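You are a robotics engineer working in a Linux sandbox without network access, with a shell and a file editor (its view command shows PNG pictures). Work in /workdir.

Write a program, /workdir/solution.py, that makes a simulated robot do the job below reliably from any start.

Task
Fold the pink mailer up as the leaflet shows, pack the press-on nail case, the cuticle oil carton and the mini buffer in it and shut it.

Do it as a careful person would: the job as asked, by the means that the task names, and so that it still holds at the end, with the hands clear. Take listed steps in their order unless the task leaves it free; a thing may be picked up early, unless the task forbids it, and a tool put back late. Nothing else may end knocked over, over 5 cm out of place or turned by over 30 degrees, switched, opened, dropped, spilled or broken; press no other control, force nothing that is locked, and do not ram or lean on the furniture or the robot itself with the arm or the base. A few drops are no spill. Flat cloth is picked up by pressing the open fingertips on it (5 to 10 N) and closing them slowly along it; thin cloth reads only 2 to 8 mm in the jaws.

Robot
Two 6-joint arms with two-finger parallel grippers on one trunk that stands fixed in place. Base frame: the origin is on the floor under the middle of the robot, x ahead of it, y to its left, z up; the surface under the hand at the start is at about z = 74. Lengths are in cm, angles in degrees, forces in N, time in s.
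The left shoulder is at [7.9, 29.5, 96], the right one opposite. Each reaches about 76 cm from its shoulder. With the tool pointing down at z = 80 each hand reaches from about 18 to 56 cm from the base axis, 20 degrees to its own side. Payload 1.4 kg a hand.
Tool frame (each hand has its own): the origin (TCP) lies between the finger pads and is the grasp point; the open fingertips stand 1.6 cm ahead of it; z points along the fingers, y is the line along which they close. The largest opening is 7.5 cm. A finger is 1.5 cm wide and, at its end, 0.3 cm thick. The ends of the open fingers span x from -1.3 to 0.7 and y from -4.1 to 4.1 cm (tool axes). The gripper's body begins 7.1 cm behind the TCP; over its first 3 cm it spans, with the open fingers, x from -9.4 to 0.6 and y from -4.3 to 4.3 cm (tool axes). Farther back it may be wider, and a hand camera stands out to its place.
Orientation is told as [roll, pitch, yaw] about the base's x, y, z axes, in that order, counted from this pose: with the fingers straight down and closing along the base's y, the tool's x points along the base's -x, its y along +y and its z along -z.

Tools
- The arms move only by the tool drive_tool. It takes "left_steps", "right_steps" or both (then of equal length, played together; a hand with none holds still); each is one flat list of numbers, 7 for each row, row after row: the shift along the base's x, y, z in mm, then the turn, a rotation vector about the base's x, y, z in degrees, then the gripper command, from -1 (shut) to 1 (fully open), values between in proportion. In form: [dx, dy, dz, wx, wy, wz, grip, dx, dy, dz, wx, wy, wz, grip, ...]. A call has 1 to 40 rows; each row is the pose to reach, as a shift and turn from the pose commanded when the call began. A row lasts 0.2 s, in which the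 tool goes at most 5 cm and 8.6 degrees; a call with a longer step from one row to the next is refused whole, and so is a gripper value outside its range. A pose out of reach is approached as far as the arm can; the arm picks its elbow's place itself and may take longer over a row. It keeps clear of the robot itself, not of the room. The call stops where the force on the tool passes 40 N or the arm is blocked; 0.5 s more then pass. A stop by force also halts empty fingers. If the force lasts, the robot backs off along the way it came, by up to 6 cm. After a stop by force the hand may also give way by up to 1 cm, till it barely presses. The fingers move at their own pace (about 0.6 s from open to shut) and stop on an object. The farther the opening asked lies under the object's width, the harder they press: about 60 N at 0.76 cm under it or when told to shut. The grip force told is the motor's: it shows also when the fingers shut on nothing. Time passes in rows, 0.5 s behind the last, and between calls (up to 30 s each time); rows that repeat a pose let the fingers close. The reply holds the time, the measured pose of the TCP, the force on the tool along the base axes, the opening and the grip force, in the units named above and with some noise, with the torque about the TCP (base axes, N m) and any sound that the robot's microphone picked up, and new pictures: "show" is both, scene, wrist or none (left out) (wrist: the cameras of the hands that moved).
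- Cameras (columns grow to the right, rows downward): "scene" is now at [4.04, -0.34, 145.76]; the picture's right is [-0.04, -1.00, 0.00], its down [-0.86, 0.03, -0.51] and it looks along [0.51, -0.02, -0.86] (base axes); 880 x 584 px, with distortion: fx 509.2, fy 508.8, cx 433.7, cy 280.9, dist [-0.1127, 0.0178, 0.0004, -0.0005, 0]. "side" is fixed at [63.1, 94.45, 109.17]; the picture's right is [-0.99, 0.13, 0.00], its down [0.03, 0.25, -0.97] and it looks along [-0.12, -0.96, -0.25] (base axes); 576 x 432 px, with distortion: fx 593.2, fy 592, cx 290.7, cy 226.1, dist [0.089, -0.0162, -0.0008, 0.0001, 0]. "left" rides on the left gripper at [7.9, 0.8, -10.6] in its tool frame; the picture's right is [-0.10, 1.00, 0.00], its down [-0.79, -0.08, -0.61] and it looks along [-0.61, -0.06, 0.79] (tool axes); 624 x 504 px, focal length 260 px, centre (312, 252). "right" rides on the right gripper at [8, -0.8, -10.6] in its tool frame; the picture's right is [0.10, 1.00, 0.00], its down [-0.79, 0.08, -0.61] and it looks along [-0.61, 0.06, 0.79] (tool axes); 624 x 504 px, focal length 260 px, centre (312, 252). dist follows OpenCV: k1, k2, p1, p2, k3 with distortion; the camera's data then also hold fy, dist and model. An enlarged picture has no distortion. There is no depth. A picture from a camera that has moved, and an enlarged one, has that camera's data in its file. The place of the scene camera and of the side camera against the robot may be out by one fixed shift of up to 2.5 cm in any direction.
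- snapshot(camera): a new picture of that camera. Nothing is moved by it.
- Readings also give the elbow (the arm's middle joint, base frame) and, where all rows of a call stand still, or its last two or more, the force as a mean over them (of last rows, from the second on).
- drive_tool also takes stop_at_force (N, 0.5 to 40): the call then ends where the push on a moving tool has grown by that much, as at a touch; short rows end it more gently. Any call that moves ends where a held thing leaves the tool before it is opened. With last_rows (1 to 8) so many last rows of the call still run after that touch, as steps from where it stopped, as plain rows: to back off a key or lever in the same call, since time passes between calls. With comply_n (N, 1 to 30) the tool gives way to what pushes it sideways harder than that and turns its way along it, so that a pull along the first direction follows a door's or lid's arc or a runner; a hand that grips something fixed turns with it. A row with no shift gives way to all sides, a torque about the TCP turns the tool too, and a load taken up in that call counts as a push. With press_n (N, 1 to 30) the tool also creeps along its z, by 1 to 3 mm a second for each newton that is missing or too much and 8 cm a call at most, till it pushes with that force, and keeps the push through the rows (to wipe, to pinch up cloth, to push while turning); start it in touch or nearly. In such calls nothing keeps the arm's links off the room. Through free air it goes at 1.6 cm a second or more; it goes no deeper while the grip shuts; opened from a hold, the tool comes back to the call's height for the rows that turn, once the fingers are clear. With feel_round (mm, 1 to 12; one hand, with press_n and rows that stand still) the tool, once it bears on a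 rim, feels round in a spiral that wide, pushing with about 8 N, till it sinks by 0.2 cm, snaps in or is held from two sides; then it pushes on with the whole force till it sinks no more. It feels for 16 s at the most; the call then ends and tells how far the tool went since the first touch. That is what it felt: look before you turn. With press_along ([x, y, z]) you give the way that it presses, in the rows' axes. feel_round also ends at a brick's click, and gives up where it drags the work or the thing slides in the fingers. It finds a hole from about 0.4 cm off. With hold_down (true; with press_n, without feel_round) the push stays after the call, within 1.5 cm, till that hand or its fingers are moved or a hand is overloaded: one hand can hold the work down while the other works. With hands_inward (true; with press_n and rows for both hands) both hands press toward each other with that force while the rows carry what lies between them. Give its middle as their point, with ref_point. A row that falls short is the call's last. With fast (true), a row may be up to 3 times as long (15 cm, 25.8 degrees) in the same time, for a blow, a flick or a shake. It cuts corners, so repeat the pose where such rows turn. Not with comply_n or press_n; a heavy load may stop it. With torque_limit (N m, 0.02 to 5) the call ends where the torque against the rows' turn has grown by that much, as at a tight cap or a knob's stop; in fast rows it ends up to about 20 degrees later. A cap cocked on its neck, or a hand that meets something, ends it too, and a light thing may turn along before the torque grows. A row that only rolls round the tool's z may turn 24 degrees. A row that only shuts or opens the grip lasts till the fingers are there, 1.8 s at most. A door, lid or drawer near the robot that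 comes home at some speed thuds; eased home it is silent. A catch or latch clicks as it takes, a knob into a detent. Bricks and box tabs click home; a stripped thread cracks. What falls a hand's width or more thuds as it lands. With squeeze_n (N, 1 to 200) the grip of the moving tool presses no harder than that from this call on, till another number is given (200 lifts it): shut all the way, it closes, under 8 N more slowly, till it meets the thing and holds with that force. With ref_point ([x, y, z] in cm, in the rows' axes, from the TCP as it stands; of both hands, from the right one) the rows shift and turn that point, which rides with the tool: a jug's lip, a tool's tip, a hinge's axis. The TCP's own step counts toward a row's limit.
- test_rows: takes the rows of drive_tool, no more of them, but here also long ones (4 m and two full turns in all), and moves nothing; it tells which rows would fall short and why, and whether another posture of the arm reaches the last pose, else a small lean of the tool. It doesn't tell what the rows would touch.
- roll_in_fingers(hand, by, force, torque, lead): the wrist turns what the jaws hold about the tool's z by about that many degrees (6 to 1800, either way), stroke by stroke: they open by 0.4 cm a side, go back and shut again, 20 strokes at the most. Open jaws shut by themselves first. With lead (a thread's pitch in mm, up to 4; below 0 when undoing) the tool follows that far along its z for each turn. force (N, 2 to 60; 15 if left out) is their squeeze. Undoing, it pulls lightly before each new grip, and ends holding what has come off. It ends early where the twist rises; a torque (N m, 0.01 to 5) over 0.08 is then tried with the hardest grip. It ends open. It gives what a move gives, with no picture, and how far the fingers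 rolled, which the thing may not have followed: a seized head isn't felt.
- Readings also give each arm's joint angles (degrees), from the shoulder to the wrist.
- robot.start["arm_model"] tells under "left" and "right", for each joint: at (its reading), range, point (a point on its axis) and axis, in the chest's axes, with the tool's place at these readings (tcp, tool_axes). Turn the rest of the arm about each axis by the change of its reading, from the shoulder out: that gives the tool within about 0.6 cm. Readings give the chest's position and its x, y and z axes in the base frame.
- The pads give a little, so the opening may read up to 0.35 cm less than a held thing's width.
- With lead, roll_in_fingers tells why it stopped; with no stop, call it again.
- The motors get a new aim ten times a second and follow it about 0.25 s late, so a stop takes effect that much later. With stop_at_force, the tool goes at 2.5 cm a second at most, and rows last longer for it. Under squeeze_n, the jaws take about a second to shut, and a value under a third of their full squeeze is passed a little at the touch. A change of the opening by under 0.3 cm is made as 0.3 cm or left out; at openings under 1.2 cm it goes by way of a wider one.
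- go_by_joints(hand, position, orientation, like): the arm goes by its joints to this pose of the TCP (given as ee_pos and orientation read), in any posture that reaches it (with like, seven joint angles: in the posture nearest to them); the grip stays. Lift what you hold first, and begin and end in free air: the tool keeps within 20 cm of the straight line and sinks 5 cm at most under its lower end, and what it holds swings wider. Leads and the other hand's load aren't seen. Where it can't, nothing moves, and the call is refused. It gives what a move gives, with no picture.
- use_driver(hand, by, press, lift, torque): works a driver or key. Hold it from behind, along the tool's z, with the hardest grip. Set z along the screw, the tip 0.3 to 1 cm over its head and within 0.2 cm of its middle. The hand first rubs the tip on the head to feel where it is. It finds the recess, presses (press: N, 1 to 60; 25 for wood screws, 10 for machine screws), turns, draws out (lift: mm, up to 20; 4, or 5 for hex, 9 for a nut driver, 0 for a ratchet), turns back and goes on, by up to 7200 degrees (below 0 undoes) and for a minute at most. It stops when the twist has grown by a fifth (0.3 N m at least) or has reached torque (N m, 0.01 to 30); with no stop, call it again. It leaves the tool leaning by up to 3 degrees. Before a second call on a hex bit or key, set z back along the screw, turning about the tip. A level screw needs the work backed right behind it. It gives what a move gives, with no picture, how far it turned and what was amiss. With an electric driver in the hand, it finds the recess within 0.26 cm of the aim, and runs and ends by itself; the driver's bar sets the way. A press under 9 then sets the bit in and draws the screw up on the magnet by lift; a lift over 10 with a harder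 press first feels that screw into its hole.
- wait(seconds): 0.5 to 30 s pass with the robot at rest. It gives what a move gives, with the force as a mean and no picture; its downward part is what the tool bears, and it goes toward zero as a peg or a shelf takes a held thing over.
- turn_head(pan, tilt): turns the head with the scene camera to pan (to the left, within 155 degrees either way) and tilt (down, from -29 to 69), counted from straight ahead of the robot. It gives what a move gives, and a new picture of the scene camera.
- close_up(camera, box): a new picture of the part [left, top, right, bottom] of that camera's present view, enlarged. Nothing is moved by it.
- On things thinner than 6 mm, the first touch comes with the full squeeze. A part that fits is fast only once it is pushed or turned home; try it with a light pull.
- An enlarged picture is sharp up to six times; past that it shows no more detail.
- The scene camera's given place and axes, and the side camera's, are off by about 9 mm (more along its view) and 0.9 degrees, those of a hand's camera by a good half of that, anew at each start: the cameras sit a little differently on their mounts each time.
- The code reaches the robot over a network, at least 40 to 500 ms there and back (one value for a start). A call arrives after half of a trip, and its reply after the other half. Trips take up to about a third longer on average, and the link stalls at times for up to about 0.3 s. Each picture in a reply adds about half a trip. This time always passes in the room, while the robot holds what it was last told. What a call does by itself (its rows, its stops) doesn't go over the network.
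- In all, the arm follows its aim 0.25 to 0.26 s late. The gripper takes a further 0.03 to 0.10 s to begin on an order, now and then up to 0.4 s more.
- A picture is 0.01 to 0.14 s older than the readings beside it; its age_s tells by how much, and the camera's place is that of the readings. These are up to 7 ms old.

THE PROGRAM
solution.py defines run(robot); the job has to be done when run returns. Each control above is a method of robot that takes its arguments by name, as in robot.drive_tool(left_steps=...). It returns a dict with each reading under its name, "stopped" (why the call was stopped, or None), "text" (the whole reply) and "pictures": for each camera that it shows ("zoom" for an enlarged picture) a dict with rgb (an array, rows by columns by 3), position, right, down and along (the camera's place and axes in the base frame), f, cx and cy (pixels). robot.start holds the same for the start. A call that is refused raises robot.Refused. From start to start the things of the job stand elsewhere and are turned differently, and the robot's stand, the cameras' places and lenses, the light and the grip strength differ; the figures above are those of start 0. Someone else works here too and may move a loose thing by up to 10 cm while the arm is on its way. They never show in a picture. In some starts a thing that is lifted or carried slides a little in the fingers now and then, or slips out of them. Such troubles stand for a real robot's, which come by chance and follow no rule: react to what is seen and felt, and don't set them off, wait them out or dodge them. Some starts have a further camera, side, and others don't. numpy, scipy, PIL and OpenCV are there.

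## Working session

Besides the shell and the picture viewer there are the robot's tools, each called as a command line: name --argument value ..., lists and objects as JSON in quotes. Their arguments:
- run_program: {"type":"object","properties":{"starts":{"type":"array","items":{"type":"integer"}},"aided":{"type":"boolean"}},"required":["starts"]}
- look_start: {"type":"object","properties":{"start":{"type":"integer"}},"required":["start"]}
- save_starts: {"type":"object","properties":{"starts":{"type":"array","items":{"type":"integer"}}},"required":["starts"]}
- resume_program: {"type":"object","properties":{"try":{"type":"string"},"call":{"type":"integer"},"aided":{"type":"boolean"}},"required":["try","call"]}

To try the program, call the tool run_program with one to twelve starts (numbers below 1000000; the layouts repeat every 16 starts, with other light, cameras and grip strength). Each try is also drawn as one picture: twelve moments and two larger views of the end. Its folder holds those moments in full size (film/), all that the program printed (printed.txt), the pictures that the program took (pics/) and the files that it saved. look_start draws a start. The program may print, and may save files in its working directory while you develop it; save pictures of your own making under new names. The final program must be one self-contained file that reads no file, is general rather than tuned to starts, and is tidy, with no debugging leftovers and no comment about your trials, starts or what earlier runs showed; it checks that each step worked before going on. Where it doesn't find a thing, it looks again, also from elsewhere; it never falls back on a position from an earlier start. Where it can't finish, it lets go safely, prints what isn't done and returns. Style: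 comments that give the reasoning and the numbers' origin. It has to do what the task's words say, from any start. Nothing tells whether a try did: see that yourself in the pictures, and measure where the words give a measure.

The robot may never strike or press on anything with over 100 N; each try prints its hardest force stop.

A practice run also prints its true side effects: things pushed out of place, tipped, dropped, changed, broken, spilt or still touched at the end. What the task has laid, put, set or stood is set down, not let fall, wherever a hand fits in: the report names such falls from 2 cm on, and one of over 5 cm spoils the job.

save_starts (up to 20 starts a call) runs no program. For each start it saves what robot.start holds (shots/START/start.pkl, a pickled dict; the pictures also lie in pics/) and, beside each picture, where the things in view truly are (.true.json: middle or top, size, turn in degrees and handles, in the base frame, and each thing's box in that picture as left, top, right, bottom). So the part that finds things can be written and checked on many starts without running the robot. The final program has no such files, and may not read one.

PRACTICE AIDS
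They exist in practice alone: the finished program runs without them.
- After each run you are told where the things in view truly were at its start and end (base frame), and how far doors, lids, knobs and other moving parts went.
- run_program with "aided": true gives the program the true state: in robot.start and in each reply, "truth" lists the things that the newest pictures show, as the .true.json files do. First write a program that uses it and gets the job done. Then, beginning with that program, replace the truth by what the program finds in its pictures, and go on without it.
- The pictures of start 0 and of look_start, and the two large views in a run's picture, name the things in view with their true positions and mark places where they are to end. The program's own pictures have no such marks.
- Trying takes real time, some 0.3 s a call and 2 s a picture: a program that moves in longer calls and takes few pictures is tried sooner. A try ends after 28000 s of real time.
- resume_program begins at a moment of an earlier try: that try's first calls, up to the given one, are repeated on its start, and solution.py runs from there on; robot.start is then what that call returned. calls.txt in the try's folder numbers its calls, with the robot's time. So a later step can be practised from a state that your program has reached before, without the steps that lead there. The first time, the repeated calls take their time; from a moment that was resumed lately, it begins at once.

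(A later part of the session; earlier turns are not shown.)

run_program --starts '[80,81,83,84,85,86,90,91,92,93,94,95]' --aided true

```text
start 80: the program ran to its end; ended at 1985 s after 792 calls; force stops 0; side effects: none; picture: runs/140_start80/film.png
truly, at the start (base frame, cm): pink mailer middle [41.5, -4.1, 74.1], turned -126.0 degrees; press-on nail case middle [64.2, 26.6, 75.2], turned 96.0 degrees; pink mailer inside top [41.8, -4.4, 74.3], turned -126.0 degrees; cuticle oil carton middle [71.4, 27.3, 75.2], turned 96.0 degrees; mini buffer middle [77.0, 27.8, 75.2], turned 96.0 degrees; pink mailer right front ear middle [27.2, -8.8, 74.1], turned to -0.0 degrees (shut 90.0, open 0.0); pink mailer front wall middle [34.1, 1.1, 74.1], turned to 0.0 degrees (shut 90.0, open 0.0); pink mailer left front ear middle [41.3, 10.9, 74.1], turned to -0.0 degrees (shut 90.0, open 0.0); pink mailer right outer wall middle [33.9, -14.7, 74.1], turned to -0.0 degrees (shut 90.0, open 0.0); pink mailer right wall top middle [31.9, -17.5, 74.1], turned to 0.0 degrees (shut 90.0, open 0.0); pink mailer right inner wall middle [29.9, -20.3, 74.1], turned to 0.0 degrees (shut 90.0, open 0.0); pink mailer left inner wall middle [53.1, 12.0, 74.1], turned to 0.0 degrees (shut 90.0, open 0.0); pink mailer left wall top middle [51.1, 9.3, 74.1], turned to 0.0 degrees (shut 90.0, open 0.0); pink mailer left outer wall middle [49.1, 6.4, 74.1], turned to -0.0 degrees (shut 90.0, open 0.0); pink mailer right back ear middle [41.6, -19.2, 74.1], turned to 0.0 degrees (shut 90.0, open 0.0); pink mailer back wall middle [48.8, -9.4, 74.1], turned to -0.0 degrees (shut 90.0, open 0.0)
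truly, at the end (base frame, cm): pink mailer middle [38.6, -3.5, 74.1], turned -159.0 degrees; press-on nail case middle [41.9, -5.2, 75.1], turned 20.0 degrees; pink mailer inside top [38.8, -3.9, 74.3], turned -159.0 degrees; cuticle oil carton middle [39.0, -0.4, 75.1], turned -159.0 degrees; mini buffer middle [33.8, -5.9, 75.1], turned 110.0 degrees; mailer leaflet middle [62.3, -40.1, 87.3], turned -132.0 degrees
truly, parts that move: pink mailer right front ear turns from 90 (shut) to 0 (open) degrees: -0 at the start, -48.1 to 172 on the way, 89.5 at the end; pink mailer front wall turns from 90 (shut) to 0 (open) degrees: 0 at the start, 0 to 152 on the way, 89.2 at the end; pink mailer left front ear turns from 90 (shut) to 0 (open) degrees: -0 at the start, -42.1 to 172 on the way, 89.5 at the end; pink mailer right outer wall turns from 90 (shut) to 0 (open) degrees: -0 at the start, -0 to 90.5 on the way, 89.6 at the end; pink mailer right wall top turns from 90 (shut) to 0 (open) degrees: 0 at the start, 0 to 99.4 on the way, 85 at the end; pink mailer right inner wall turns from 90 (shut) to 0 (open) degrees: 0 at the start, 0 to 108.3 on the way, 94.3 at the end; pink mailer left inner wall turns from 90 (shut) to 0 (open) degrees: 0 at the start, 0 to 110.3 on the way, 93 at the end; pink mailer left wall top turns from 90 (shut) to 0 (open) degrees: 0 at the start, 0 to 92 on the way, 86.3 at the end
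The mailer is folded, packed and shut.

start 81: the program ran to its end; ended at 1765 s after 713 calls; force stops 0; side effects: none; picture: runs/140_start81/film.png
truly, at the start (base frame, cm): pink mailer middle [33.2, -19.2, 74.1], turned -158.0 degrees; press-on nail case middle [62.8, 12.4, 75.2], turned -75.0 degrees; pink mailer inside top [33.4, -19.6, 74.3], turned -158.0 degrees; cuticle oil carton middle [55.8, 10.6, 75.2], turned -75.0 degrees; mini buffer middle [50.4, 9.2, 75.2], turned -75.0 degrees; pink mailer front wall middle [29.9, -10.9, 74.1], turned to 0.0 degrees (shut 90.0, open 0.0); pink mailer back wall middle [36.6, -27.7, 74.1], turned to -0.0 degrees (shut 90.0, open 0.0); pink mailer left outer wall middle [45.3, -14.5, 74.1], turned to -0.0 degrees (shut 90.0, open 0.0); pink mailer left front ear middle [41.2, -6.5, 74.1], turned to -0.0 degrees (shut 90.0, open 0.0); pink mailer left back ear middle [47.8, -23.1, 74.1], turned to 0.0 degrees (shut 90.0, open 0.0); pink mailer right outer wall middle [21.1, -24.0, 74.1], turned to -0.0 degrees (shut 90.0, open 0.0); pink mailer left wall top middle [48.6, -13.2, 74.1], turned to 0.0 degrees (shut 90.0, open 0.0); pink mailer right front ear middle [18.7, -15.4, 74.1], turned to -0.0 degrees (shut 90.0, open 0.0); pink mailer right back ear middle [25.3, -32.0, 74.1], turned to 0.0 degrees (shut 90.0, open 0.0); pink mailer right wall top middle [17.9, -25.3, 74.1], turned to 0.0 degrees (shut 90.0, open 0.0); pink mailer left inner wall middle [51.7, -11.9, 74.1], turned to 0.0 degrees (shut 90.0, open 0.0)
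truly, at the end (base frame, cm): pink mailer middle [36.0, -2.5, 74.1], turned -149.0 degrees; press-on nail case middle [39.7, -3.3, 75.1], turned -150.0 degrees; pink mailer inside top [36.2, -2.8, 74.3], turned -149.0 degrees; cuticle oil carton middle [36.3, 1.4, 75.1], turned -149.0 degrees; mini buffer middle [31.3, -5.8, 75.1], turned -60.0 degrees; mailer leaflet middle [60.5, -50.1, 87.3], turned -128.0 degrees
truly, parts that move: pink mailer front wall turns from 90 (shut) to 0 (open) degrees: 0 at the start, 0 to 153.3 on the way, 89.2 at the end; pink mailer back wall turns from 90 (shut) to 0 (open) degrees: -0 at the start, -0 to 139.1 on the way, 91.2 at the end; pink mailer left outer wall turns from 90 (shut) to 0 (open) degrees: -0 at the start, -2.2 to 90.5 on the way, 89.6 at the end; pink mailer left front ear turns from 90 (shut) to 0 (open) degrees: -0 at the start, -47.9 to 172 on the way, 89.5 at the end; pink mailer left back ear turns from 90 (shut) to 0 (open) degrees: 0 at the start, -1 to 172 on the way, 89.7 at the end; pink mailer right outer wall turns from 90 (shut) to 0 (open) degrees: -0 at the start, -0 to 90.4 on the way, 89.6 at the end; pink mailer left wall top turns from 90 (shut) to 0 (open) degrees: 0 at the start, -1.1 to 98.9 on the way, 82.6 at the end; pink mailer right front ear turns from 90 (shut) to 0 (open) degrees: -0 at the start, -52.3 to 172 on the way, 89.5 at the end
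The mailer is folded, packed and shut.

start 83: the program ran to its end; ended at 1764 s after 760 calls; force stops 0; side effects: none; picture: runs/140_start83/film.png
truly, at the start (base frame, cm): pink mailer middle [39.0, -27.4, 74.1], turned -127.0 degrees; press-on nail case middle [49.9, 13.0, 75.2], turned -179.0 degrees; pink mailer inside top [39.3, -27.7, 74.3], turned -127.0 degrees; cuticle oil carton middle [49.8, 20.2, 75.2], turned -179.0 degrees; mini buffer middle [49.8, 25.8, 75.2], turned -179.0 degrees; pink mailer front wall middle [31.8, -22.0, 74.1], turned to 0.0 degrees (shut 90.0, open 0.0); pink mailer left front ear middle [39.2, -12.4, 74.1], turned to -0.0 degrees (shut 90.0, open 0.0); pink mailer left outer wall middle [46.8, -17.1, 74.1], turned to -0.0 degrees (shut 90.0, open 0.0); pink mailer left wall top middle [49.0, -14.3, 74.1], turned to 0.0 degrees (shut 90.0, open 0.0); pink mailer right front ear middle [24.5, -31.7, 74.1], turned to -0.0 degrees (shut 90.0, open 0.0); pink mailer left inner wall middle [51.0, -11.6, 74.1], turned to 0.0 degrees (shut 90.0, open 0.0); pink mailer back wall middle [46.2, -32.9, 74.1], turned to -0.0 degrees (shut 90.0, open 0.0); pink mailer left back ear middle [53.4, -23.2, 74.1], turned to 0.0 degrees (shut 90.0, open 0.0); pink mailer right outer wall middle [31.1, -37.8, 74.1], turned to -0.0 degrees (shut 90.0, open 0.0); pink mailer right wall top middle [29.0, -40.5, 74.1], turned to 0.0 degrees (shut 90.0, open 0.0); pink mailer right back ear middle [38.7, -42.5, 74.1], turned to 0.0 degrees (shut 90.0, open 0.0)
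truly, at the end (base frame, cm): pink mailer middle [42.2, -8.7, 74.1], turned -153.0 degrees; press-on nail case middle [46.1, -9.5, 75.1], turned 28.0 degrees; pink mailer inside top [42.4, -9.1, 74.3], turned -153.0 degrees; cuticle oil carton middle [42.7, -5.5, 75.1], turned 26.0 degrees; mini buffer middle [37.7, -12.3, 75.1], turned 118.0 degrees
truly, parts that move: pink mailer front wall turns from 90 (shut) to 0 (open) degrees: 0 at the start, 0 to 151.9 on the way, 89.2 at the end; pink mailer left front ear turns from 90 (shut) to 0 (open) degrees: -0 at the start, -42.9 to 172 on the way, 89.5 at the end; pink mailer left outer wall turns from 90 (shut) to 0 (open) degrees: -0 at the start, -3.4 to 90.5 on the way, 89.6 at the end; pink mailer left wall top turns from 90 (shut) to 0 (open) degrees: 0 at the start, -2.7 to 95.2 on the way, 89.3 at the end; pink mailer right front ear turns from 90 (shut) to 0 (open) degrees: -0 at the start, -47.5 to 172 on the way, 89.5 at the end; pink mailer left inner wall turns from 90 (shut) to 0 (open) degrees: 0 at the start, -2.5 to 111.2 on the way, 90.1 at the end; pink mailer back wall turns from 90 (shut) to 0 (open) degrees: -0 at the start, -0 to 135.8 on the way, 91.2 at the end; pink mailer left back ear turns from 90 (shut) to 0 (open) degrees: 0 at the start, -2.6 to 172 on the way, 89.5 at the end
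The mailer is folded, packed and shut.

start 84: the program ran to its end; ended at 1677 s after 722 calls; force stops 0; side effects: none; picture: runs/140_start84/film.png
truly, at the start (base frame, cm): pink mailer middle [38.7, -20.9, 74.1], turned -82.0 degrees; press-on nail case middle [40.8, 8.5, 75.2], turned 139.0 degrees; pink mailer inside top [39.1, -20.9, 74.3], turned -82.0 degrees; cuticle oil carton middle [45.6, 14.0, 75.2], turned 139.0 degrees; mini buffer middle [49.2, 18.2, 75.2], turned 139.0 degrees; pink mailer front wall middle [29.7, -22.2, 74.1], turned to 0.0 degrees (shut 90.0, open 0.0); pink mailer left outer wall middle [36.9, -8.1, 74.1], turned to -0.0 degrees (shut 90.0, open 0.0); pink mailer left front ear middle [28.2, -10.1, 74.1], turned to -0.0 degrees (shut 90.0, open 0.0); pink mailer left wall top middle [36.4, -4.6, 74.1], turned to 0.0 degrees (shut 90.0, open 0.0); pink mailer back wall middle [47.6, -19.7, 74.1], turned to -0.0 degrees (shut 90.0, open 0.0); pink mailer left back ear middle [45.8, -7.7, 74.1], turned to 0.0 degrees (shut 90.0, open 0.0); pink mailer left inner wall middle [36.0, -1.2, 74.1], turned to 0.0 degrees (shut 90.0, open 0.0); pink mailer right outer wall middle [40.4, -33.8, 74.1], turned to -0.0 degrees (shut 90.0, open 0.0); pink mailer right front ear middle [31.5, -34.2, 74.1], turned to -0.0 degrees (shut 90.0, open 0.0); pink mailer right back ear middle [49.1, -31.7, 74.1], turned to 0.0 degrees (shut 90.0, open 0.0); pink mailer lid middle [56.4, -18.5, 74.1], turned to -0.0 degrees (shut 90.0, open 0.0)
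truly, at the end (base frame, cm): pink mailer middle [39.2, -11.4, 74.1], turned -159.0 degrees; press-on nail case middle [42.1, -12.2, 75.1], turned 22.0 degrees; pink mailer inside top [39.4, -11.8, 74.3], turned -159.0 degrees; cuticle oil carton middle [40.3, -8.1, 75.1], turned 20.0 degrees; mini buffer middle [34.9, -14.3, 75.1], turned 108.0 degrees; pink mailer right wall top middle [30.3, -14.8, 80.5], turned to 80.6 degrees (shut 90.0, open 0.0); pink mailer back wall middle [41.3, -16.9, 77.3], turned to 91.1 degrees (shut 90.0, open 0.0); pink mailer right back ear middle [31.5, -17.8, 77.1], turned to 89.5 degrees (shut 90.0, open 0.0)
truly, parts that move: pink mailer front wall turns from 90 (shut) to 0 (open) degrees: 0 at the start, 0 to 150.8 on the way, 89.3 at the end; pink mailer left outer wall turns from 90 (shut) to 0 (open) degrees: -0 at the start, -0 to 91.9 on the way, 89.6 at the end; pink mailer left front ear turns from 90 (shut) to 0 (open) degrees: -0 at the start, -39.5 to 164.9 on the way, 89.9 at the end; pink mailer left wall top turns from 90 (shut) to 0 (open) degrees: 0 at the start, 0 to 95.6 on the way, 84.9 at the end; pink mailer back wall turns from 90 (shut) to 0 (open) degrees: -0 at the start, -0 to 147.8 on the way, 91.1 at the end; pink mailer left back ear turns from 90 (shut) to 0 (open) degrees: 0 at the start, -12.9 to 172 on the way, 89.9 at the end; pink mailer left inner wall turns from 90 (shut) to 0 (open) degrees: 0 at the start, 0 to 109.7 on the way, 94.4 at the end; pink mailer right outer wall turns from 90 (shut) to 0 (open) degrees: -0 at the start, -0 to 90.4 on the way, 89.6 at the end
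The mailer is folded, packed and shut.

start 85: the program ran to its end; ended at 1815 s after 726 calls; force stops 0; side effects: none; picture: runs/140_start85/film.png
truly, at the start (base frame, cm): pink mailer middle [30.6, -13.9, 74.1], turned -106.0 degrees; press-on nail case middle [59.9, 16.3, 75.2], turned -45.0 degrees; pink mailer inside top [30.9, -14.0, 74.3], turned -106.0 degrees; cuticle oil carton middle [54.8, 11.3, 75.2], turned -45.0 degrees; mini buffer middle [50.8, 7.3, 75.2], turned -45.0 degrees; pink mailer back wall middle [39.3, -16.4, 74.1], turned to -0.0 degrees (shut 90.0, open 0.0); pink mailer right back ear middle [35.8, -28.0, 74.1], turned to 0.0 degrees (shut 90.0, open 0.0); pink mailer right outer wall middle [27.0, -26.4, 74.1], turned to -0.0 degrees (shut 90.0, open 0.0); pink mailer lid middle [47.8, -18.9, 74.1], turned to -0.0 degrees (shut 90.0, open 0.0); pink mailer front wall middle [21.9, -11.4, 74.1], turned to 0.0 degrees (shut 90.0, open 0.0); pink mailer left back ear middle [42.5, -4.7, 74.1], turned to 0.0 degrees (shut 90.0, open 0.0); pink mailer right wall top middle [26.0, -29.7, 74.1], turned to 0.0 degrees (shut 90.0, open 0.0); pink mailer right lid wing middle [44.8, -29.5, 74.1], turned to 0.0 degrees (shut 90.0, open 0.0); pink mailer left outer wall middle [34.2, -1.4, 74.1], turned to -0.0 degrees (shut 90.0, open 0.0); pink mailer right front ear middle [18.6, -23.1, 74.1], turned to -0.0 degrees (shut 90.0, open 0.0); pink mailer left lid wing middle [50.9, -8.3, 74.1], turned to 0.0 degrees (shut 90.0, open 0.0)
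truly, at the end (base frame, cm): pink mailer middle [36.7, -0.4, 74.1], turned -129.0 degrees; press-on nail case middle [40.5, 0.4, 75.1], turned -130.0 degrees; pink mailer inside top [37.1, -0.6, 74.3], turned -129.0 degrees; cuticle oil carton middle [35.9, 3.0, 75.1], turned -128.0 degrees; mini buffer middle [33.4, -5.0, 75.1], turned -39.0 degrees; mailer leaflet middle [47.8, -51.9, 87.3], turned -141.0 degrees
truly, parts that move: pink mailer back wall turns from 90 (shut) to 0 (open) degrees: -0 at the start, -0 to 145.9 on the way, 91.1 at the end; pink mailer right back ear turns from 90 (shut) to 0 (open) degrees: 0 at the start, -24.9 to 171.1 on the way, 89.5 at the end; pink mailer right outer wall turns from 90 (shut) to 0 (open) degrees: -0 at the start, -0.8 to 90.4 on the way, 89.6 at the end; pink mailer lid turns from 90 (shut) to 0 (open) degrees: -0 at the start, -126.2 to 91.2 on the way, 91.2 at the end; pink mailer front wall turns from 90 (shut) to 0 (open) degrees: 0 at the start, 0 to 158.3 on the way, 89.3 at the end; pink mailer left back ear turns from 90 (shut) to 0 (open) degrees: 0 at the start, -24.9 to 172 on the way, 89.5 at the end; pink mailer right wall top turns from 90 (shut) to 0 (open) degrees: 0 at the start, -0.6 to 99.6 on the way, 80.7 at the end; pink mailer right lid wing turns from 90 (shut) to 0 (open) degrees: 0 at the start, 0 to 172 on the way, 89.1 at the end
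The mailer is folded, packed and shut.

start 86: the program ran to its end; ended at 1608 s after 712 calls; force stops 0; side effects: none; picture: runs/140_start86/film.png
truly, at the start (base frame, cm): pink mailer middle [34.1, -26.3, 74.1], turned -118.0 degrees; press-on nail case middle [66.4, -1.8, 75.2], turned 155.0 degrees; pink mailer inside top [34.5, -26.5, 74.3], turned -118.0 degrees; cuticle oil carton middle [69.5, 4.7, 75.2], turned 155.0 degrees; mini buffer middle [71.9, 9.8, 75.2], turned 155.0 degrees; pink mailer front wall middle [26.2, -22.0, 74.1], turned to 0.0 degrees (shut 90.0, open 0.0); pink mailer left outer wall middle [40.3, -14.8, 74.1], turned to -0.0 degrees (shut 90.0, open 0.0); pink mailer left front ear middle [32.0, -11.4, 74.1], turned to -0.0 degrees (shut 90.0, open 0.0); pink mailer left wall top middle [41.9, -11.7, 74.1], turned to 0.0 degrees (shut 90.0, open 0.0); pink mailer back wall middle [42.1, -30.5, 74.1], turned to -0.0 degrees (shut 90.0, open 0.0); pink mailer left back ear middle [47.7, -19.8, 74.1], turned to 0.0 degrees (shut 90.0, open 0.0); pink mailer left inner wall middle [43.5, -8.7, 74.1], turned to 0.0 degrees (shut 90.0, open 0.0); pink mailer right front ear middle [20.6, -32.8, 74.1], turned to -0.0 degrees (shut 90.0, open 0.0); pink mailer right outer wall middle [28.0, -37.7, 74.1], turned to -0.0 degrees (shut 90.0, open 0.0); pink mailer right back ear middle [36.3, -41.2, 74.1], turned to 0.0 degrees (shut 90.0, open 0.0); pink mailer right wall top middle [26.4, -40.8, 74.1], turned to 0.0 degrees (shut 90.0, open 0.0)
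truly, at the end (base frame, cm): pink mailer middle [35.9, -5.6, 74.1], turned -150.0 degrees; press-on nail case middle [39.3, -6.0, 75.1], turned 26.0 degrees; pink mailer inside top [36.1, -6.0, 74.3], turned -150.0 degrees; cuticle oil carton middle [36.5, -1.9, 75.1], turned 31.0 degrees; mini buffer middle [31.2, -8.9, 75.1], turned 118.0 degrees; mailer leaflet middle [63.6, -56.8, 87.3], turned -138.0 degrees
truly, parts that move: pink mailer front wall turns from 90 (shut) to 0 (open) degrees: 0 at the start, 0 to 151.8 on the way, 89.3 at the end; pink mailer left outer wall turns from 90 (shut) to 0 (open) degrees: -0 at the start, -0.1 to 91.1 on the way, 89.6 at the end; pink mailer left front ear turns from 90 (shut) to 0 (open) degrees: -0 at the start, -42.1 to 172 on the way, 89.5 at the end; pink mailer left wall top turns from 90 (shut) to 0 (open) degrees: 0 at the start, 0 to 97.6 on the way, 82.3 at the end; pink mailer back wall turns from 90 (shut) to 0 (open) degrees: -0 at the start, -0 to 139.1 on the way, 91.1 at the end; pink mailer left back ear turns from 90 (shut) to 0 (open) degrees: 0 at the start, -8.4 to 172 on the way, 89.5 at the end; pink mailer left inner wall turns from 90 (shut) to 0 (open) degrees: 0 at the start, 0 to 112.1 on the way, 97 at the end; pink mailer right front ear turns from 90 (shut) to 0 (open) degrees: -0 at the start, -47.6 to 172 on the way, 89.5 at the end
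The mailer is folded, packed and shut.

start 90: the program ran to its end; ended at 1659 s after 741 calls; force stops 1, the hardest at 40 N; side effects: none; picture: runs/140_start90/film.png
truly, at the start (base frame, cm): pink mailer middle [25.9, -19.2, 74.1], turned -151.0 degrees; press-on nail case middle [57.7, 4.3, 75.2], turned -153.0 degrees; pink mailer inside top [26.1, -19.5, 74.3], turned -151.0 degrees; cuticle oil carton middle [54.5, 10.7, 75.2], turned -153.0 degrees; mini buffer middle [52.0, 15.7, 75.2], turned -153.0 degrees; pink mailer left outer wall middle [37.2, -12.8, 74.1], turned to -0.0 degrees (shut 90.0, open 0.0); pink mailer front wall middle [21.5, -11.3, 74.1], turned to 0.0 degrees (shut 90.0, open 0.0); pink mailer left front ear middle [32.1, -5.5, 74.1], turned to -0.0 degrees (shut 90.0, open 0.0); pink mailer back wall middle [30.3, -27.1, 74.1], turned to -0.0 degrees (shut 90.0, open 0.0); pink mailer left wall top middle [40.3, -11.1, 74.1], turned to 0.0 degrees (shut 90.0, open 0.0); pink mailer left back ear middle [40.8, -21.0, 74.1], turned to 0.0 degrees (shut 90.0, open 0.0); pink mailer left inner wall middle [43.2, -9.4, 74.1], turned to 0.0 degrees (shut 90.0, open 0.0); pink mailer right outer wall middle [14.5, -25.5, 74.1], turned to -0.0 degrees (shut 90.0, open 0.0); pink mailer right front ear middle [10.9, -17.3, 74.1], turned to -0.0 degrees (shut 90.0, open 0.0); pink mailer right back ear middle [19.7, -32.9, 74.1], turned to 0.0 degrees (shut 90.0, open 0.0); pink mailer lid middle [34.7, -34.8, 74.1], turned to -0.0 degrees (shut 90.0, open 0.0)
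truly, at the end (base frame, cm): pink mailer middle [35.8, -5.9, 74.1], turned -150.0 degrees; press-on nail case middle [39.1, -6.0, 75.1], turned 29.0 degrees; pink mailer inside top [36.0, -6.3, 74.3], turned -150.0 degrees; cuticle oil carton middle [36.4, -2.0, 75.1], turned 30.0 degrees; mini buffer middle [31.2, -9.6, 75.1], turned 116.0 degrees; mailer leaflet middle [49.9, -54.9, 87.3], turned -139.0 degrees
truly, parts that move: pink mailer left outer wall turns from 90 (shut) to 0 (open) degrees: -0 at the start, -0 to 91.4 on the way, 89.6 at the end; pink mailer front wall turns from 90 (shut) to 0 (open) degrees: 0 at the start, 0 to 159.2 on the way, 89.2 at the end; pink mailer left front ear turns from 90 (shut) to 0 (open) degrees: -0 at the start, -67.6 to 172 on the way, 89.5 at the end; pink mailer back wall turns from 90 (shut) to 0 (open) degrees: -0 at the start, -0 to 139.8 on the way, 91.2 at the end; pink mailer left wall top turns from 90 (shut) to 0 (open) degrees: 0 at the start, 0 to 98.2 on the way, 85 at the end; pink mailer left back ear turns from 90 (shut) to 0 (open) degrees: 0 at the start, -0.9 to 172 on the way, 89.5 at the end; pink mailer left inner wall turns from 90 (shut) to 0 (open) degrees: 0 at the start, 0 to 107.2 on the way, 94.4 at the end; pink mailer right outer wall turns from 90 (shut) to 0 (open) degrees: -0 at the start, -0 to 90.4 on the way, 89.6 at the end
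The mailer is folded, packed and shut.

start 91: the program ran to its end; ended at 489 s after 147 calls; force stops 1, the hardest at 40 N; side effects: none; picture: runs/140_start91/film.png
truly, at the start (base frame, cm): pink mailer middle [28.8, -9.6, 74.1], turned -161.0 degrees; press-on nail case middle [64.1, 13.7, 75.2], turned -20.0 degrees; pink mailer inside top [28.9, -10.0, 74.3], turned -161.0 degrees; cuticle oil carton middle [61.6, 6.9, 75.2], turned -20.0 degrees; mini buffer middle [59.6, 1.7, 75.2], turned -20.0 degrees; pink mailer back wall middle [31.7, -18.2, 74.1], turned to -0.0 degrees (shut 90.0, open 0.0); pink mailer lid middle [34.5, -26.6, 74.1], turned to -0.0 degrees (shut 90.0, open 0.0); pink mailer left back ear middle [43.1, -14.2, 74.1], turned to 0.0 degrees (shut 90.0, open 0.0); pink mailer left lid wing middle [45.0, -23.2, 74.1], turned to 0.0 degrees (shut 90.0, open 0.0); pink mailer right back ear middle [20.1, -21.9, 74.1], turned to 0.0 degrees (shut 90.0, open 0.0); pink mailer left outer wall middle [41.1, -5.5, 74.1], turned to -0.0 degrees (shut 90.0, open 0.0); pink mailer right lid wing middle [24.1, -30.2, 74.1], turned to 0.0 degrees (shut 90.0, open 0.0); pink mailer tuck flap middle [37.2, -34.7, 74.1], turned to -0.0 degrees (shut 90.0, open 0.0); pink mailer left wall top middle [44.4, -4.4, 74.1], turned to 0.0 degrees (shut 90.0, open 0.0); pink mailer right outer wall middle [16.5, -13.8, 74.1], turned to -0.0 degrees (shut 90.0, open 0.0); pink mailer front wall middle [25.9, -1.1, 74.1], turned to 0.0 degrees (shut 90.0, open 0.0)
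truly, at the end (base frame, cm): pink mailer middle [30.6, -11.2, 74.2], turned -142.0 degrees; press-on nail case middle [64.1, 13.7, 75.2], turned -20.0 degrees; pink mailer inside top [30.8, -11.5, 74.3], turned -142.0 degrees; cuticle oil carton middle [61.6, 6.9, 75.2], turned -20.0 degrees; mini buffer middle [59.7, 1.7, 75.2], turned -20.0 degrees; mailer leaflet middle [49.0, -50.2, 87.3], turned -150.0 degrees; pink mailer lid middle [41.7, -25.3, 74.2], turned to 0.0 degrees (shut 90.0, open 0.0); pink mailer tuck flap middle [47.0, -32.0, 74.2], turned to 0.0 degrees (shut 90.0, open 0.0); pink mailer left lid wing middle [50.4, -18.5, 74.2], turned to 0.1 degrees (shut 90.0, open 0.0); pink mailer back wall middle [36.2, -18.3, 74.2], turned to -0.0 degrees (shut 90.0, open 0.0); pink mailer right lid wing middle [33.2, -32.1, 75.0], turned to 22.0 degrees (shut 90.0, open 0.0); pink mailer left back ear middle [45.6, -10.7, 74.2], turned to 0.2 degrees (shut 90.0, open 0.0); pink mailer right back ear middle [26.6, -25.7, 74.2], turned to 0.1 degrees (shut 90.0, open 0.0); pink mailer left outer wall middle [40.8, -3.1, 74.2], turned to 0.0 degrees (shut 90.0, open 0.0); pink mailer left wall top middle [43.5, -1.0, 74.2], turned to -0.0 degrees (shut 90.0, open 0.0); pink mailer left inner wall middle [46.2, 1.1, 74.2], turned to -0.0 degrees (shut 90.0, open 0.0)
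truly, parts that move: pink mailer back wall turns from 90 (shut) to 0 (open) degrees: -0 at the start, -0 to -0 on the way, -0 at the end; pink mailer lid turns from 90 (shut) to 0 (open) degrees: -0 at the start, -0 to -0 on the way, 0 at the end; pink mailer left back ear turns from 90 (shut) to 0 (open) degrees: 0 at the start, 0 to 0.2 on the way, 0.2 at the end; pink mailer left lid wing turns from 90 (shut) to 0 (open) degrees: 0 at the start, 0 to 0.1 on the way, 0.1 at the end; pink mailer right back ear turns from 90 (shut) to 0 (open) degrees: 0 at the start, 0 to 0.1 on the way, 0.1 at the end; pink mailer left outer wall turns from 90 (shut) to 0 (open) degrees: -0 at the start, -0 to -0 on the way, 0 at the end; pink mailer right lid wing turns from 90 (shut) to 0 (open) degrees: 0 at the start, 0 to 22 on the way, 22 at the end; pink mailer tuck flap turns from 90 (shut) to 0 (open) degrees: -0 at the start, -0 to -0 on the way, 0 at the end
Not done: bend the wings, raise the back wall, raise the front wall, turn the ears in, roll the side walls in, pack the press-on nail case, pack the cuticle oil carton, pack the mini buffer, set the wings square, shut the lid, bend the tuck flap.

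start 92: the program ran to its end; ended at 1655 s after 671 calls; force stops 0; side effects: none; picture: runs/140_start92/film.png
truly, at the start (base frame, cm): pink mailer middle [37.9, -7.5, 74.1], turned -111.0 degrees; press-on nail case middle [72.3, 16.5, 75.2], turned -54.0 degrees; pink mailer inside top [38.2, -7.6, 74.3], turned -111.0 degrees; cuticle oil carton middle [66.5, 12.3, 75.2], turned -54.0 degrees; mini buffer middle [61.9, 9.1, 75.2], turned -54.0 degrees; pink mailer left front ear middle [33.9, 7.1, 74.1], turned to -0.0 degrees (shut 90.0, open 0.0); pink mailer front wall middle [29.5, -4.2, 74.1], turned to 0.0 degrees (shut 90.0, open 0.0); pink mailer left wall top middle [43.8, 7.9, 74.1], turned to 0.0 degrees (shut 90.0, open 0.0); pink mailer left inner wall middle [45.1, 11.1, 74.1], turned to 0.0 degrees (shut 90.0, open 0.0); pink mailer right front ear middle [25.2, -15.5, 74.1], turned to -0.0 degrees (shut 90.0, open 0.0); pink mailer left outer wall middle [42.6, 4.6, 74.1], turned to -0.0 degrees (shut 90.0, open 0.0); pink mailer right outer wall middle [33.2, -19.6, 74.1], turned to -0.0 degrees (shut 90.0, open 0.0); pink mailer right wall top middle [31.9, -22.8, 74.1], turned to 0.0 degrees (shut 90.0, open 0.0); pink mailer right inner wall middle [30.7, -26.0, 74.1], turned to 0.0 degrees (shut 90.0, open 0.0); pink mailer left back ear middle [50.6, 0.6, 74.1], turned to 0.0 degrees (shut 90.0, open 0.0); pink mailer back wall middle [46.3, -10.8, 74.1], turned to -0.0 degrees (shut 90.0, open 0.0)
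truly, at the end (base frame, cm): pink mailer middle [41.7, -3.1, 74.1], turned -161.0 degrees; press-on nail case middle [46.2, -4.5, 75.1], turned -159.0 degrees; pink mailer inside top [41.8, -3.4, 74.3], turned -161.0 degrees; cuticle oil carton middle [43.2, 0.1, 75.1], turned -161.0 degrees; mini buffer middle [37.1, -5.8, 75.1], turned -73.0 degrees; mailer leaflet middle [60.0, -47.0, 87.3], turned -130.0 degrees
truly, parts that move: pink mailer left front ear turns from 90 (shut) to 0 (open) degrees: -0 at the start, -44.6 to 172 on the way, 89.8 at the end; pink mailer front wall turns from 90 (shut) to 0 (open) degrees: 0 at the start, 0 to 152.3 on the way, 89.2 at the end; pink mailer left wall top turns from 90 (shut) to 0 (open) degrees: 0 at the start, 0 to 90 on the way, 88 at the end; pink mailer left inner wall turns from 90 (shut) to 0 (open) degrees: 0 at the start, 0 to 111.1 on the way, 91.2 at the end; pink mailer right front ear turns from 90 (shut) to 0 (open) degrees: -0 at the start, -49 to 172 on the way, 89.5 at the end; pink mailer left outer wall turns from 90 (shut) to 0 (open) degrees: -0 at the start, -0 to 90.6 on the way, 89.6 at the end; pink mailer right outer wall turns from 90 (shut) to 0 (open) degrees: -0 at the start, -0 to 90.5 on the way, 89.6 at the end; pink mailer right wall top turns from 90 (shut) to 0 (open) degrees: 0 at the start, 0 to 99.2 on the way, 80.5 at the end
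The mailer is folded, packed and shut.

start 93: the program ran to its end; ended at 1855 s after 744 calls; force stops 0; side effects: none; picture: runs/140_start93/film.png
truly, at the start (base frame, cm): pink mailer middle [34.6, -12.1, 74.1], turned -148.0 degrees; press-on nail case middle [62.6, 8.4, 75.2], turned -180.0 degrees; pink mailer inside top [34.9, -12.4, 74.3], turned -148.0 degrees; cuticle oil carton middle [62.6, 15.6, 75.2], turned -180.0 degrees; mini buffer middle [62.6, 21.2, 75.2], turned -180.0 degrees; pink mailer right outer wall middle [23.6, -19.0, 74.1], turned to -0.0 degrees (shut 90.0, open 0.0); pink mailer back wall middle [39.5, -19.8, 74.1], turned to -0.0 degrees (shut 90.0, open 0.0); pink mailer right wall top middle [20.7, -20.9, 74.1], turned to 0.0 degrees (shut 90.0, open 0.0); pink mailer front wall middle [29.8, -4.5, 74.1], turned to 0.0 degrees (shut 90.0, open 0.0); pink mailer right back ear middle [29.2, -26.1, 74.1], turned to 0.0 degrees (shut 90.0, open 0.0); pink mailer right front ear middle [19.6, -11.0, 74.1], turned to -0.0 degrees (shut 90.0, open 0.0); pink mailer right inner wall middle [17.8, -22.7, 74.1], turned to 0.0 degrees (shut 90.0, open 0.0); pink mailer right lid wing middle [34.9, -33.2, 74.1], turned to 0.0 degrees (shut 90.0, open 0.0); pink mailer lid middle [44.2, -27.3, 74.1], turned to -0.0 degrees (shut 90.0, open 0.0); pink mailer left outer wall middle [45.6, -5.2, 74.1], turned to -0.0 degrees (shut 90.0, open 0.0); pink mailer left back ear middle [49.7, -13.2, 74.1], turned to 0.0 degrees (shut 90.0, open 0.0)
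truly, at the end (base frame, cm): pink mailer middle [39.4, -4.1, 74.1], turned -151.0 degrees; press-on nail case middle [42.9, -4.7, 75.1], turned 29.0 degrees; pink mailer inside top [39.6, -4.4, 74.3], turned -151.0 degrees; cuticle oil carton middle [39.4, -0.4, 75.1], turned 29.0 degrees; mini buffer middle [34.6, -6.8, 75.1], turned 119.0 degrees; mailer leaflet middle [63.6, -49.7, 87.3], turned -120.0 degrees
truly, parts that move: pink mailer right outer wall turns from 90 (shut) to 0 (open) degrees: -0 at the start, -0.2 to 90.4 on the way, 89.6 at the end; pink mailer back wall turns from 90 (shut) to 0 (open) degrees: -0 at the start, -0 to 147 on the way, 91.2 at the end; pink mailer right wall top turns from 90 (shut) to 0 (open) degrees: 0 at the start, 0 to 98.2 on the way, 80.4 at the end; pink mailer front wall turns from 90 (shut) to 0 (open) degrees: 0 at the start, 0 to 153.1 on the way, 90.8 at the end; pink mailer right back ear turns from 90 (shut) to 0 (open) degrees: 0 at the start, -27.7 to 164.6 on the way, 89.5 at the end; pink mailer right front ear turns from 90 (shut) to 0 (open) degrees: -0 at the start, -51.9 to 172 on the way, 89.5 at the end; pink mailer right inner wall turns from 90 (shut) to 0 (open) degrees: 0 at the start, 0 to 108 on the way, 98.9 at the end; pink mailer right lid wing turns from 90 (shut) to 0 (open) degrees: 0 at the start, 0 to 172 on the way, 89 at the end
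Not done: shut the lid, set the wings square, bend the tuck flap.

start 94: the program ran to its end; ended at 1631 s after 646 calls; force stops 0; side effects: none; picture: runs/140_start94/film.png
truly, at the start (base frame, cm): pink mailer middle [32.5, -18.2, 74.1], turned -97.0 degrees; press-on nail case middle [40.0, 22.6, 75.2], turned -21.0 degrees; pink mailer inside top [32.9, -18.3, 74.3], turned -97.0 degrees; cuticle oil carton middle [37.4, 15.8, 75.2], turned -21.0 degrees; mini buffer middle [35.4, 10.6, 75.2], turned -21.0 degrees; cream order tray middle [37.8, 17.0, 74.6], turned -21.0 degrees; pink mailer left inner wall middle [34.9, 1.5, 74.1], turned to 0.0 degrees (shut 90.0, open 0.0); pink mailer front wall middle [23.6, -17.2, 74.1], turned to 0.0 degrees (shut 90.0, open 0.0); pink mailer left outer wall middle [34.1, -5.3, 74.1], turned to -0.0 degrees (shut 90.0, open 0.0); pink mailer left front ear middle [25.1, -5.1, 74.1], turned to -0.0 degrees (shut 90.0, open 0.0); pink mailer left wall top middle [34.5, -1.9, 74.1], turned to 0.0 degrees (shut 90.0, open 0.0); pink mailer back wall middle [41.5, -19.3, 74.1], turned to -0.0 degrees (shut 90.0, open 0.0); pink mailer left back ear middle [42.8, -7.3, 74.1], turned to 0.0 degrees (shut 90.0, open 0.0); pink mailer right front ear middle [22.2, -29.2, 74.1], turned to -0.0 degrees (shut 90.0, open 0.0); pink mailer right outer wall middle [31.0, -31.1, 74.1], turned to -0.0 degrees (shut 90.0, open 0.0); pink mailer right back ear middle [39.9, -31.3, 74.1], turned to 0.0 degrees (shut 90.0, open 0.0)
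truly, at the end (base frame, cm): pink mailer middle [38.9, -9.2, 74.1], turned -161.0 degrees; press-on nail case middle [42.9, -10.2, 75.1], turned -156.0 degrees; pink mailer inside top [39.0, -9.5, 74.3], turned -161.0 degrees; cuticle oil carton middle [40.3, -5.4, 75.1], turned 23.0 degrees; mini buffer middle [33.0, -11.9, 75.1], turned -72.0 degrees
truly, parts that move: pink mailer left inner wall turns from 90 (shut) to 0 (open) degrees: 0 at the start, -1.9 to 110.5 on the way, 93.9 at the end; pink mailer front wall turns from 90 (shut) to 0 (open) degrees: 0 at the start, 0 to 151.7 on the way, 89.2 at the end; pink mailer left outer wall turns from 90 (shut) to 0 (open) degrees: -0 at the start, -3.1 to 90.6 on the way, 89.6 at the end; pink mailer left front ear turns from 90 (shut) to 0 (open) degrees: -0 at the start, -42.2 to 170 on the way, 89.7 at the end; pink mailer left wall top turns from 90 (shut) to 0 (open) degrees: 0 at the start, -2 to 97 on the way, 85.4 at the end; pink mailer back wall turns from 90 (shut) to 0 (open) degrees: -0 at the start, -0 to 137.6 on the way, 91.1 at the end; pink mailer left back ear turns from 90 (shut) to 0 (open) degrees: 0 at the start, -5.5 to 172 on the way, 90 at the end; pink mailer right front ear turns from 90 (shut) to 0 (open) degrees: -0 at the start, -47.4 to 172 on the way, 89.5 at the end
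The mailer is folded, packed and shut.

start 95: the program ran to its end; ended at 2055 s after 878 calls; force stops 0; side effects: parcel tray was pushed out of place; picture: runs/140_start95/film.png
truly, at the start (base frame, cm): pink mailer middle [35.7, -16.5, 74.1], turned -160.0 degrees; press-on nail case middle [58.7, 7.8, 75.2], turned -130.0 degrees; pink mailer inside top [35.8, -16.9, 74.3], turned -160.0 degrees; cuticle oil carton middle [53.2, 12.4, 75.2], turned -130.0 degrees; mini buffer middle [48.9, 16.0, 75.2], turned -130.0 degrees; pink mailer back wall middle [38.8, -25.0, 74.1], turned to -0.0 degrees (shut 90.0, open 0.0); pink mailer right outer wall middle [23.5, -21.0, 74.1], turned to -0.0 degrees (shut 90.0, open 0.0); pink mailer right back ear middle [27.4, -29.0, 74.1], turned to 0.0 degrees (shut 90.0, open 0.0); pink mailer front wall middle [32.6, -8.0, 74.1], turned to 0.0 degrees (shut 90.0, open 0.0); pink mailer right wall top middle [20.2, -22.2, 74.1], turned to 0.0 degrees (shut 90.0, open 0.0); pink mailer right front ear middle [21.2, -12.3, 74.1], turned to -0.0 degrees (shut 90.0, open 0.0); pink mailer lid middle [41.9, -33.3, 74.1], turned to -0.0 degrees (shut 90.0, open 0.0); pink mailer left outer wall middle [47.9, -12.0, 74.1], turned to -0.0 degrees (shut 90.0, open 0.0); pink mailer left back ear middle [50.1, -20.7, 74.1], turned to 0.0 degrees (shut 90.0, open 0.0); pink mailer right inner wall middle [17.0, -23.4, 74.1], turned to 0.0 degrees (shut 90.0, open 0.0); pink mailer right lid wing middle [31.5, -37.2, 74.1], turned to 0.0 degrees (shut 90.0, open 0.0)
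truly, at the end (base frame, cm): pink mailer middle [36.6, -4.0, 74.1], turned -146.0 degrees; press-on nail case middle [40.1, -4.2, 75.1], turned 34.0 degrees; pink mailer inside top [36.8, -4.3, 74.3], turned -146.0 degrees; cuticle oil carton middle [36.9, 0.0, 75.1], turned 33.0 degrees; mini buffer middle [32.3, -7.1, 75.1], turned 124.0 degrees; mailer leaflet middle [49.5, -56.9, 87.3], turned -140.0 degrees
truly, parts that move: pink mailer back wall turns from 90 (shut) to 0 (open) degrees: -0 at the start, -0 to 133.1 on the way, 91.2 at the end; pink mailer right outer wall turns from 90 (shut) to 0 (open) degrees: -0 at the start, -0 to 90.4 on the way, 89.6 at the end; pink mailer right back ear turns from 90 (shut) to 0 (open) degrees: 0 at the start, 0 to 172 on the way, 89.5 at the end; pink mailer front wall turns from 90 (shut) to 0 (open) degrees: 0 at the start, 0 to 158.8 on the way, 89.2 at the end; pink mailer right wall top turns from 90 (shut) to 0 (open) degrees: 0 at the start, 0 to 99.4 on the way, 80.3 at the end; pink mailer right front ear turns from 90 (shut) to 0 (open) degrees: -0 at the start, -69.7 to 172 on the way, 89.5 at the end; pink mailer lid turns from 90 (shut) to 0 (open) degrees: -0 at the start, -115.3 to 91.2 on the way, 91 at the end; pink mailer left outer wall turns from 90 (shut) to 0 (open) degrees: -0 at the start, -2.3 to 90.5 on the way, 89.6 at the end
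Not done: put the tray back.
```

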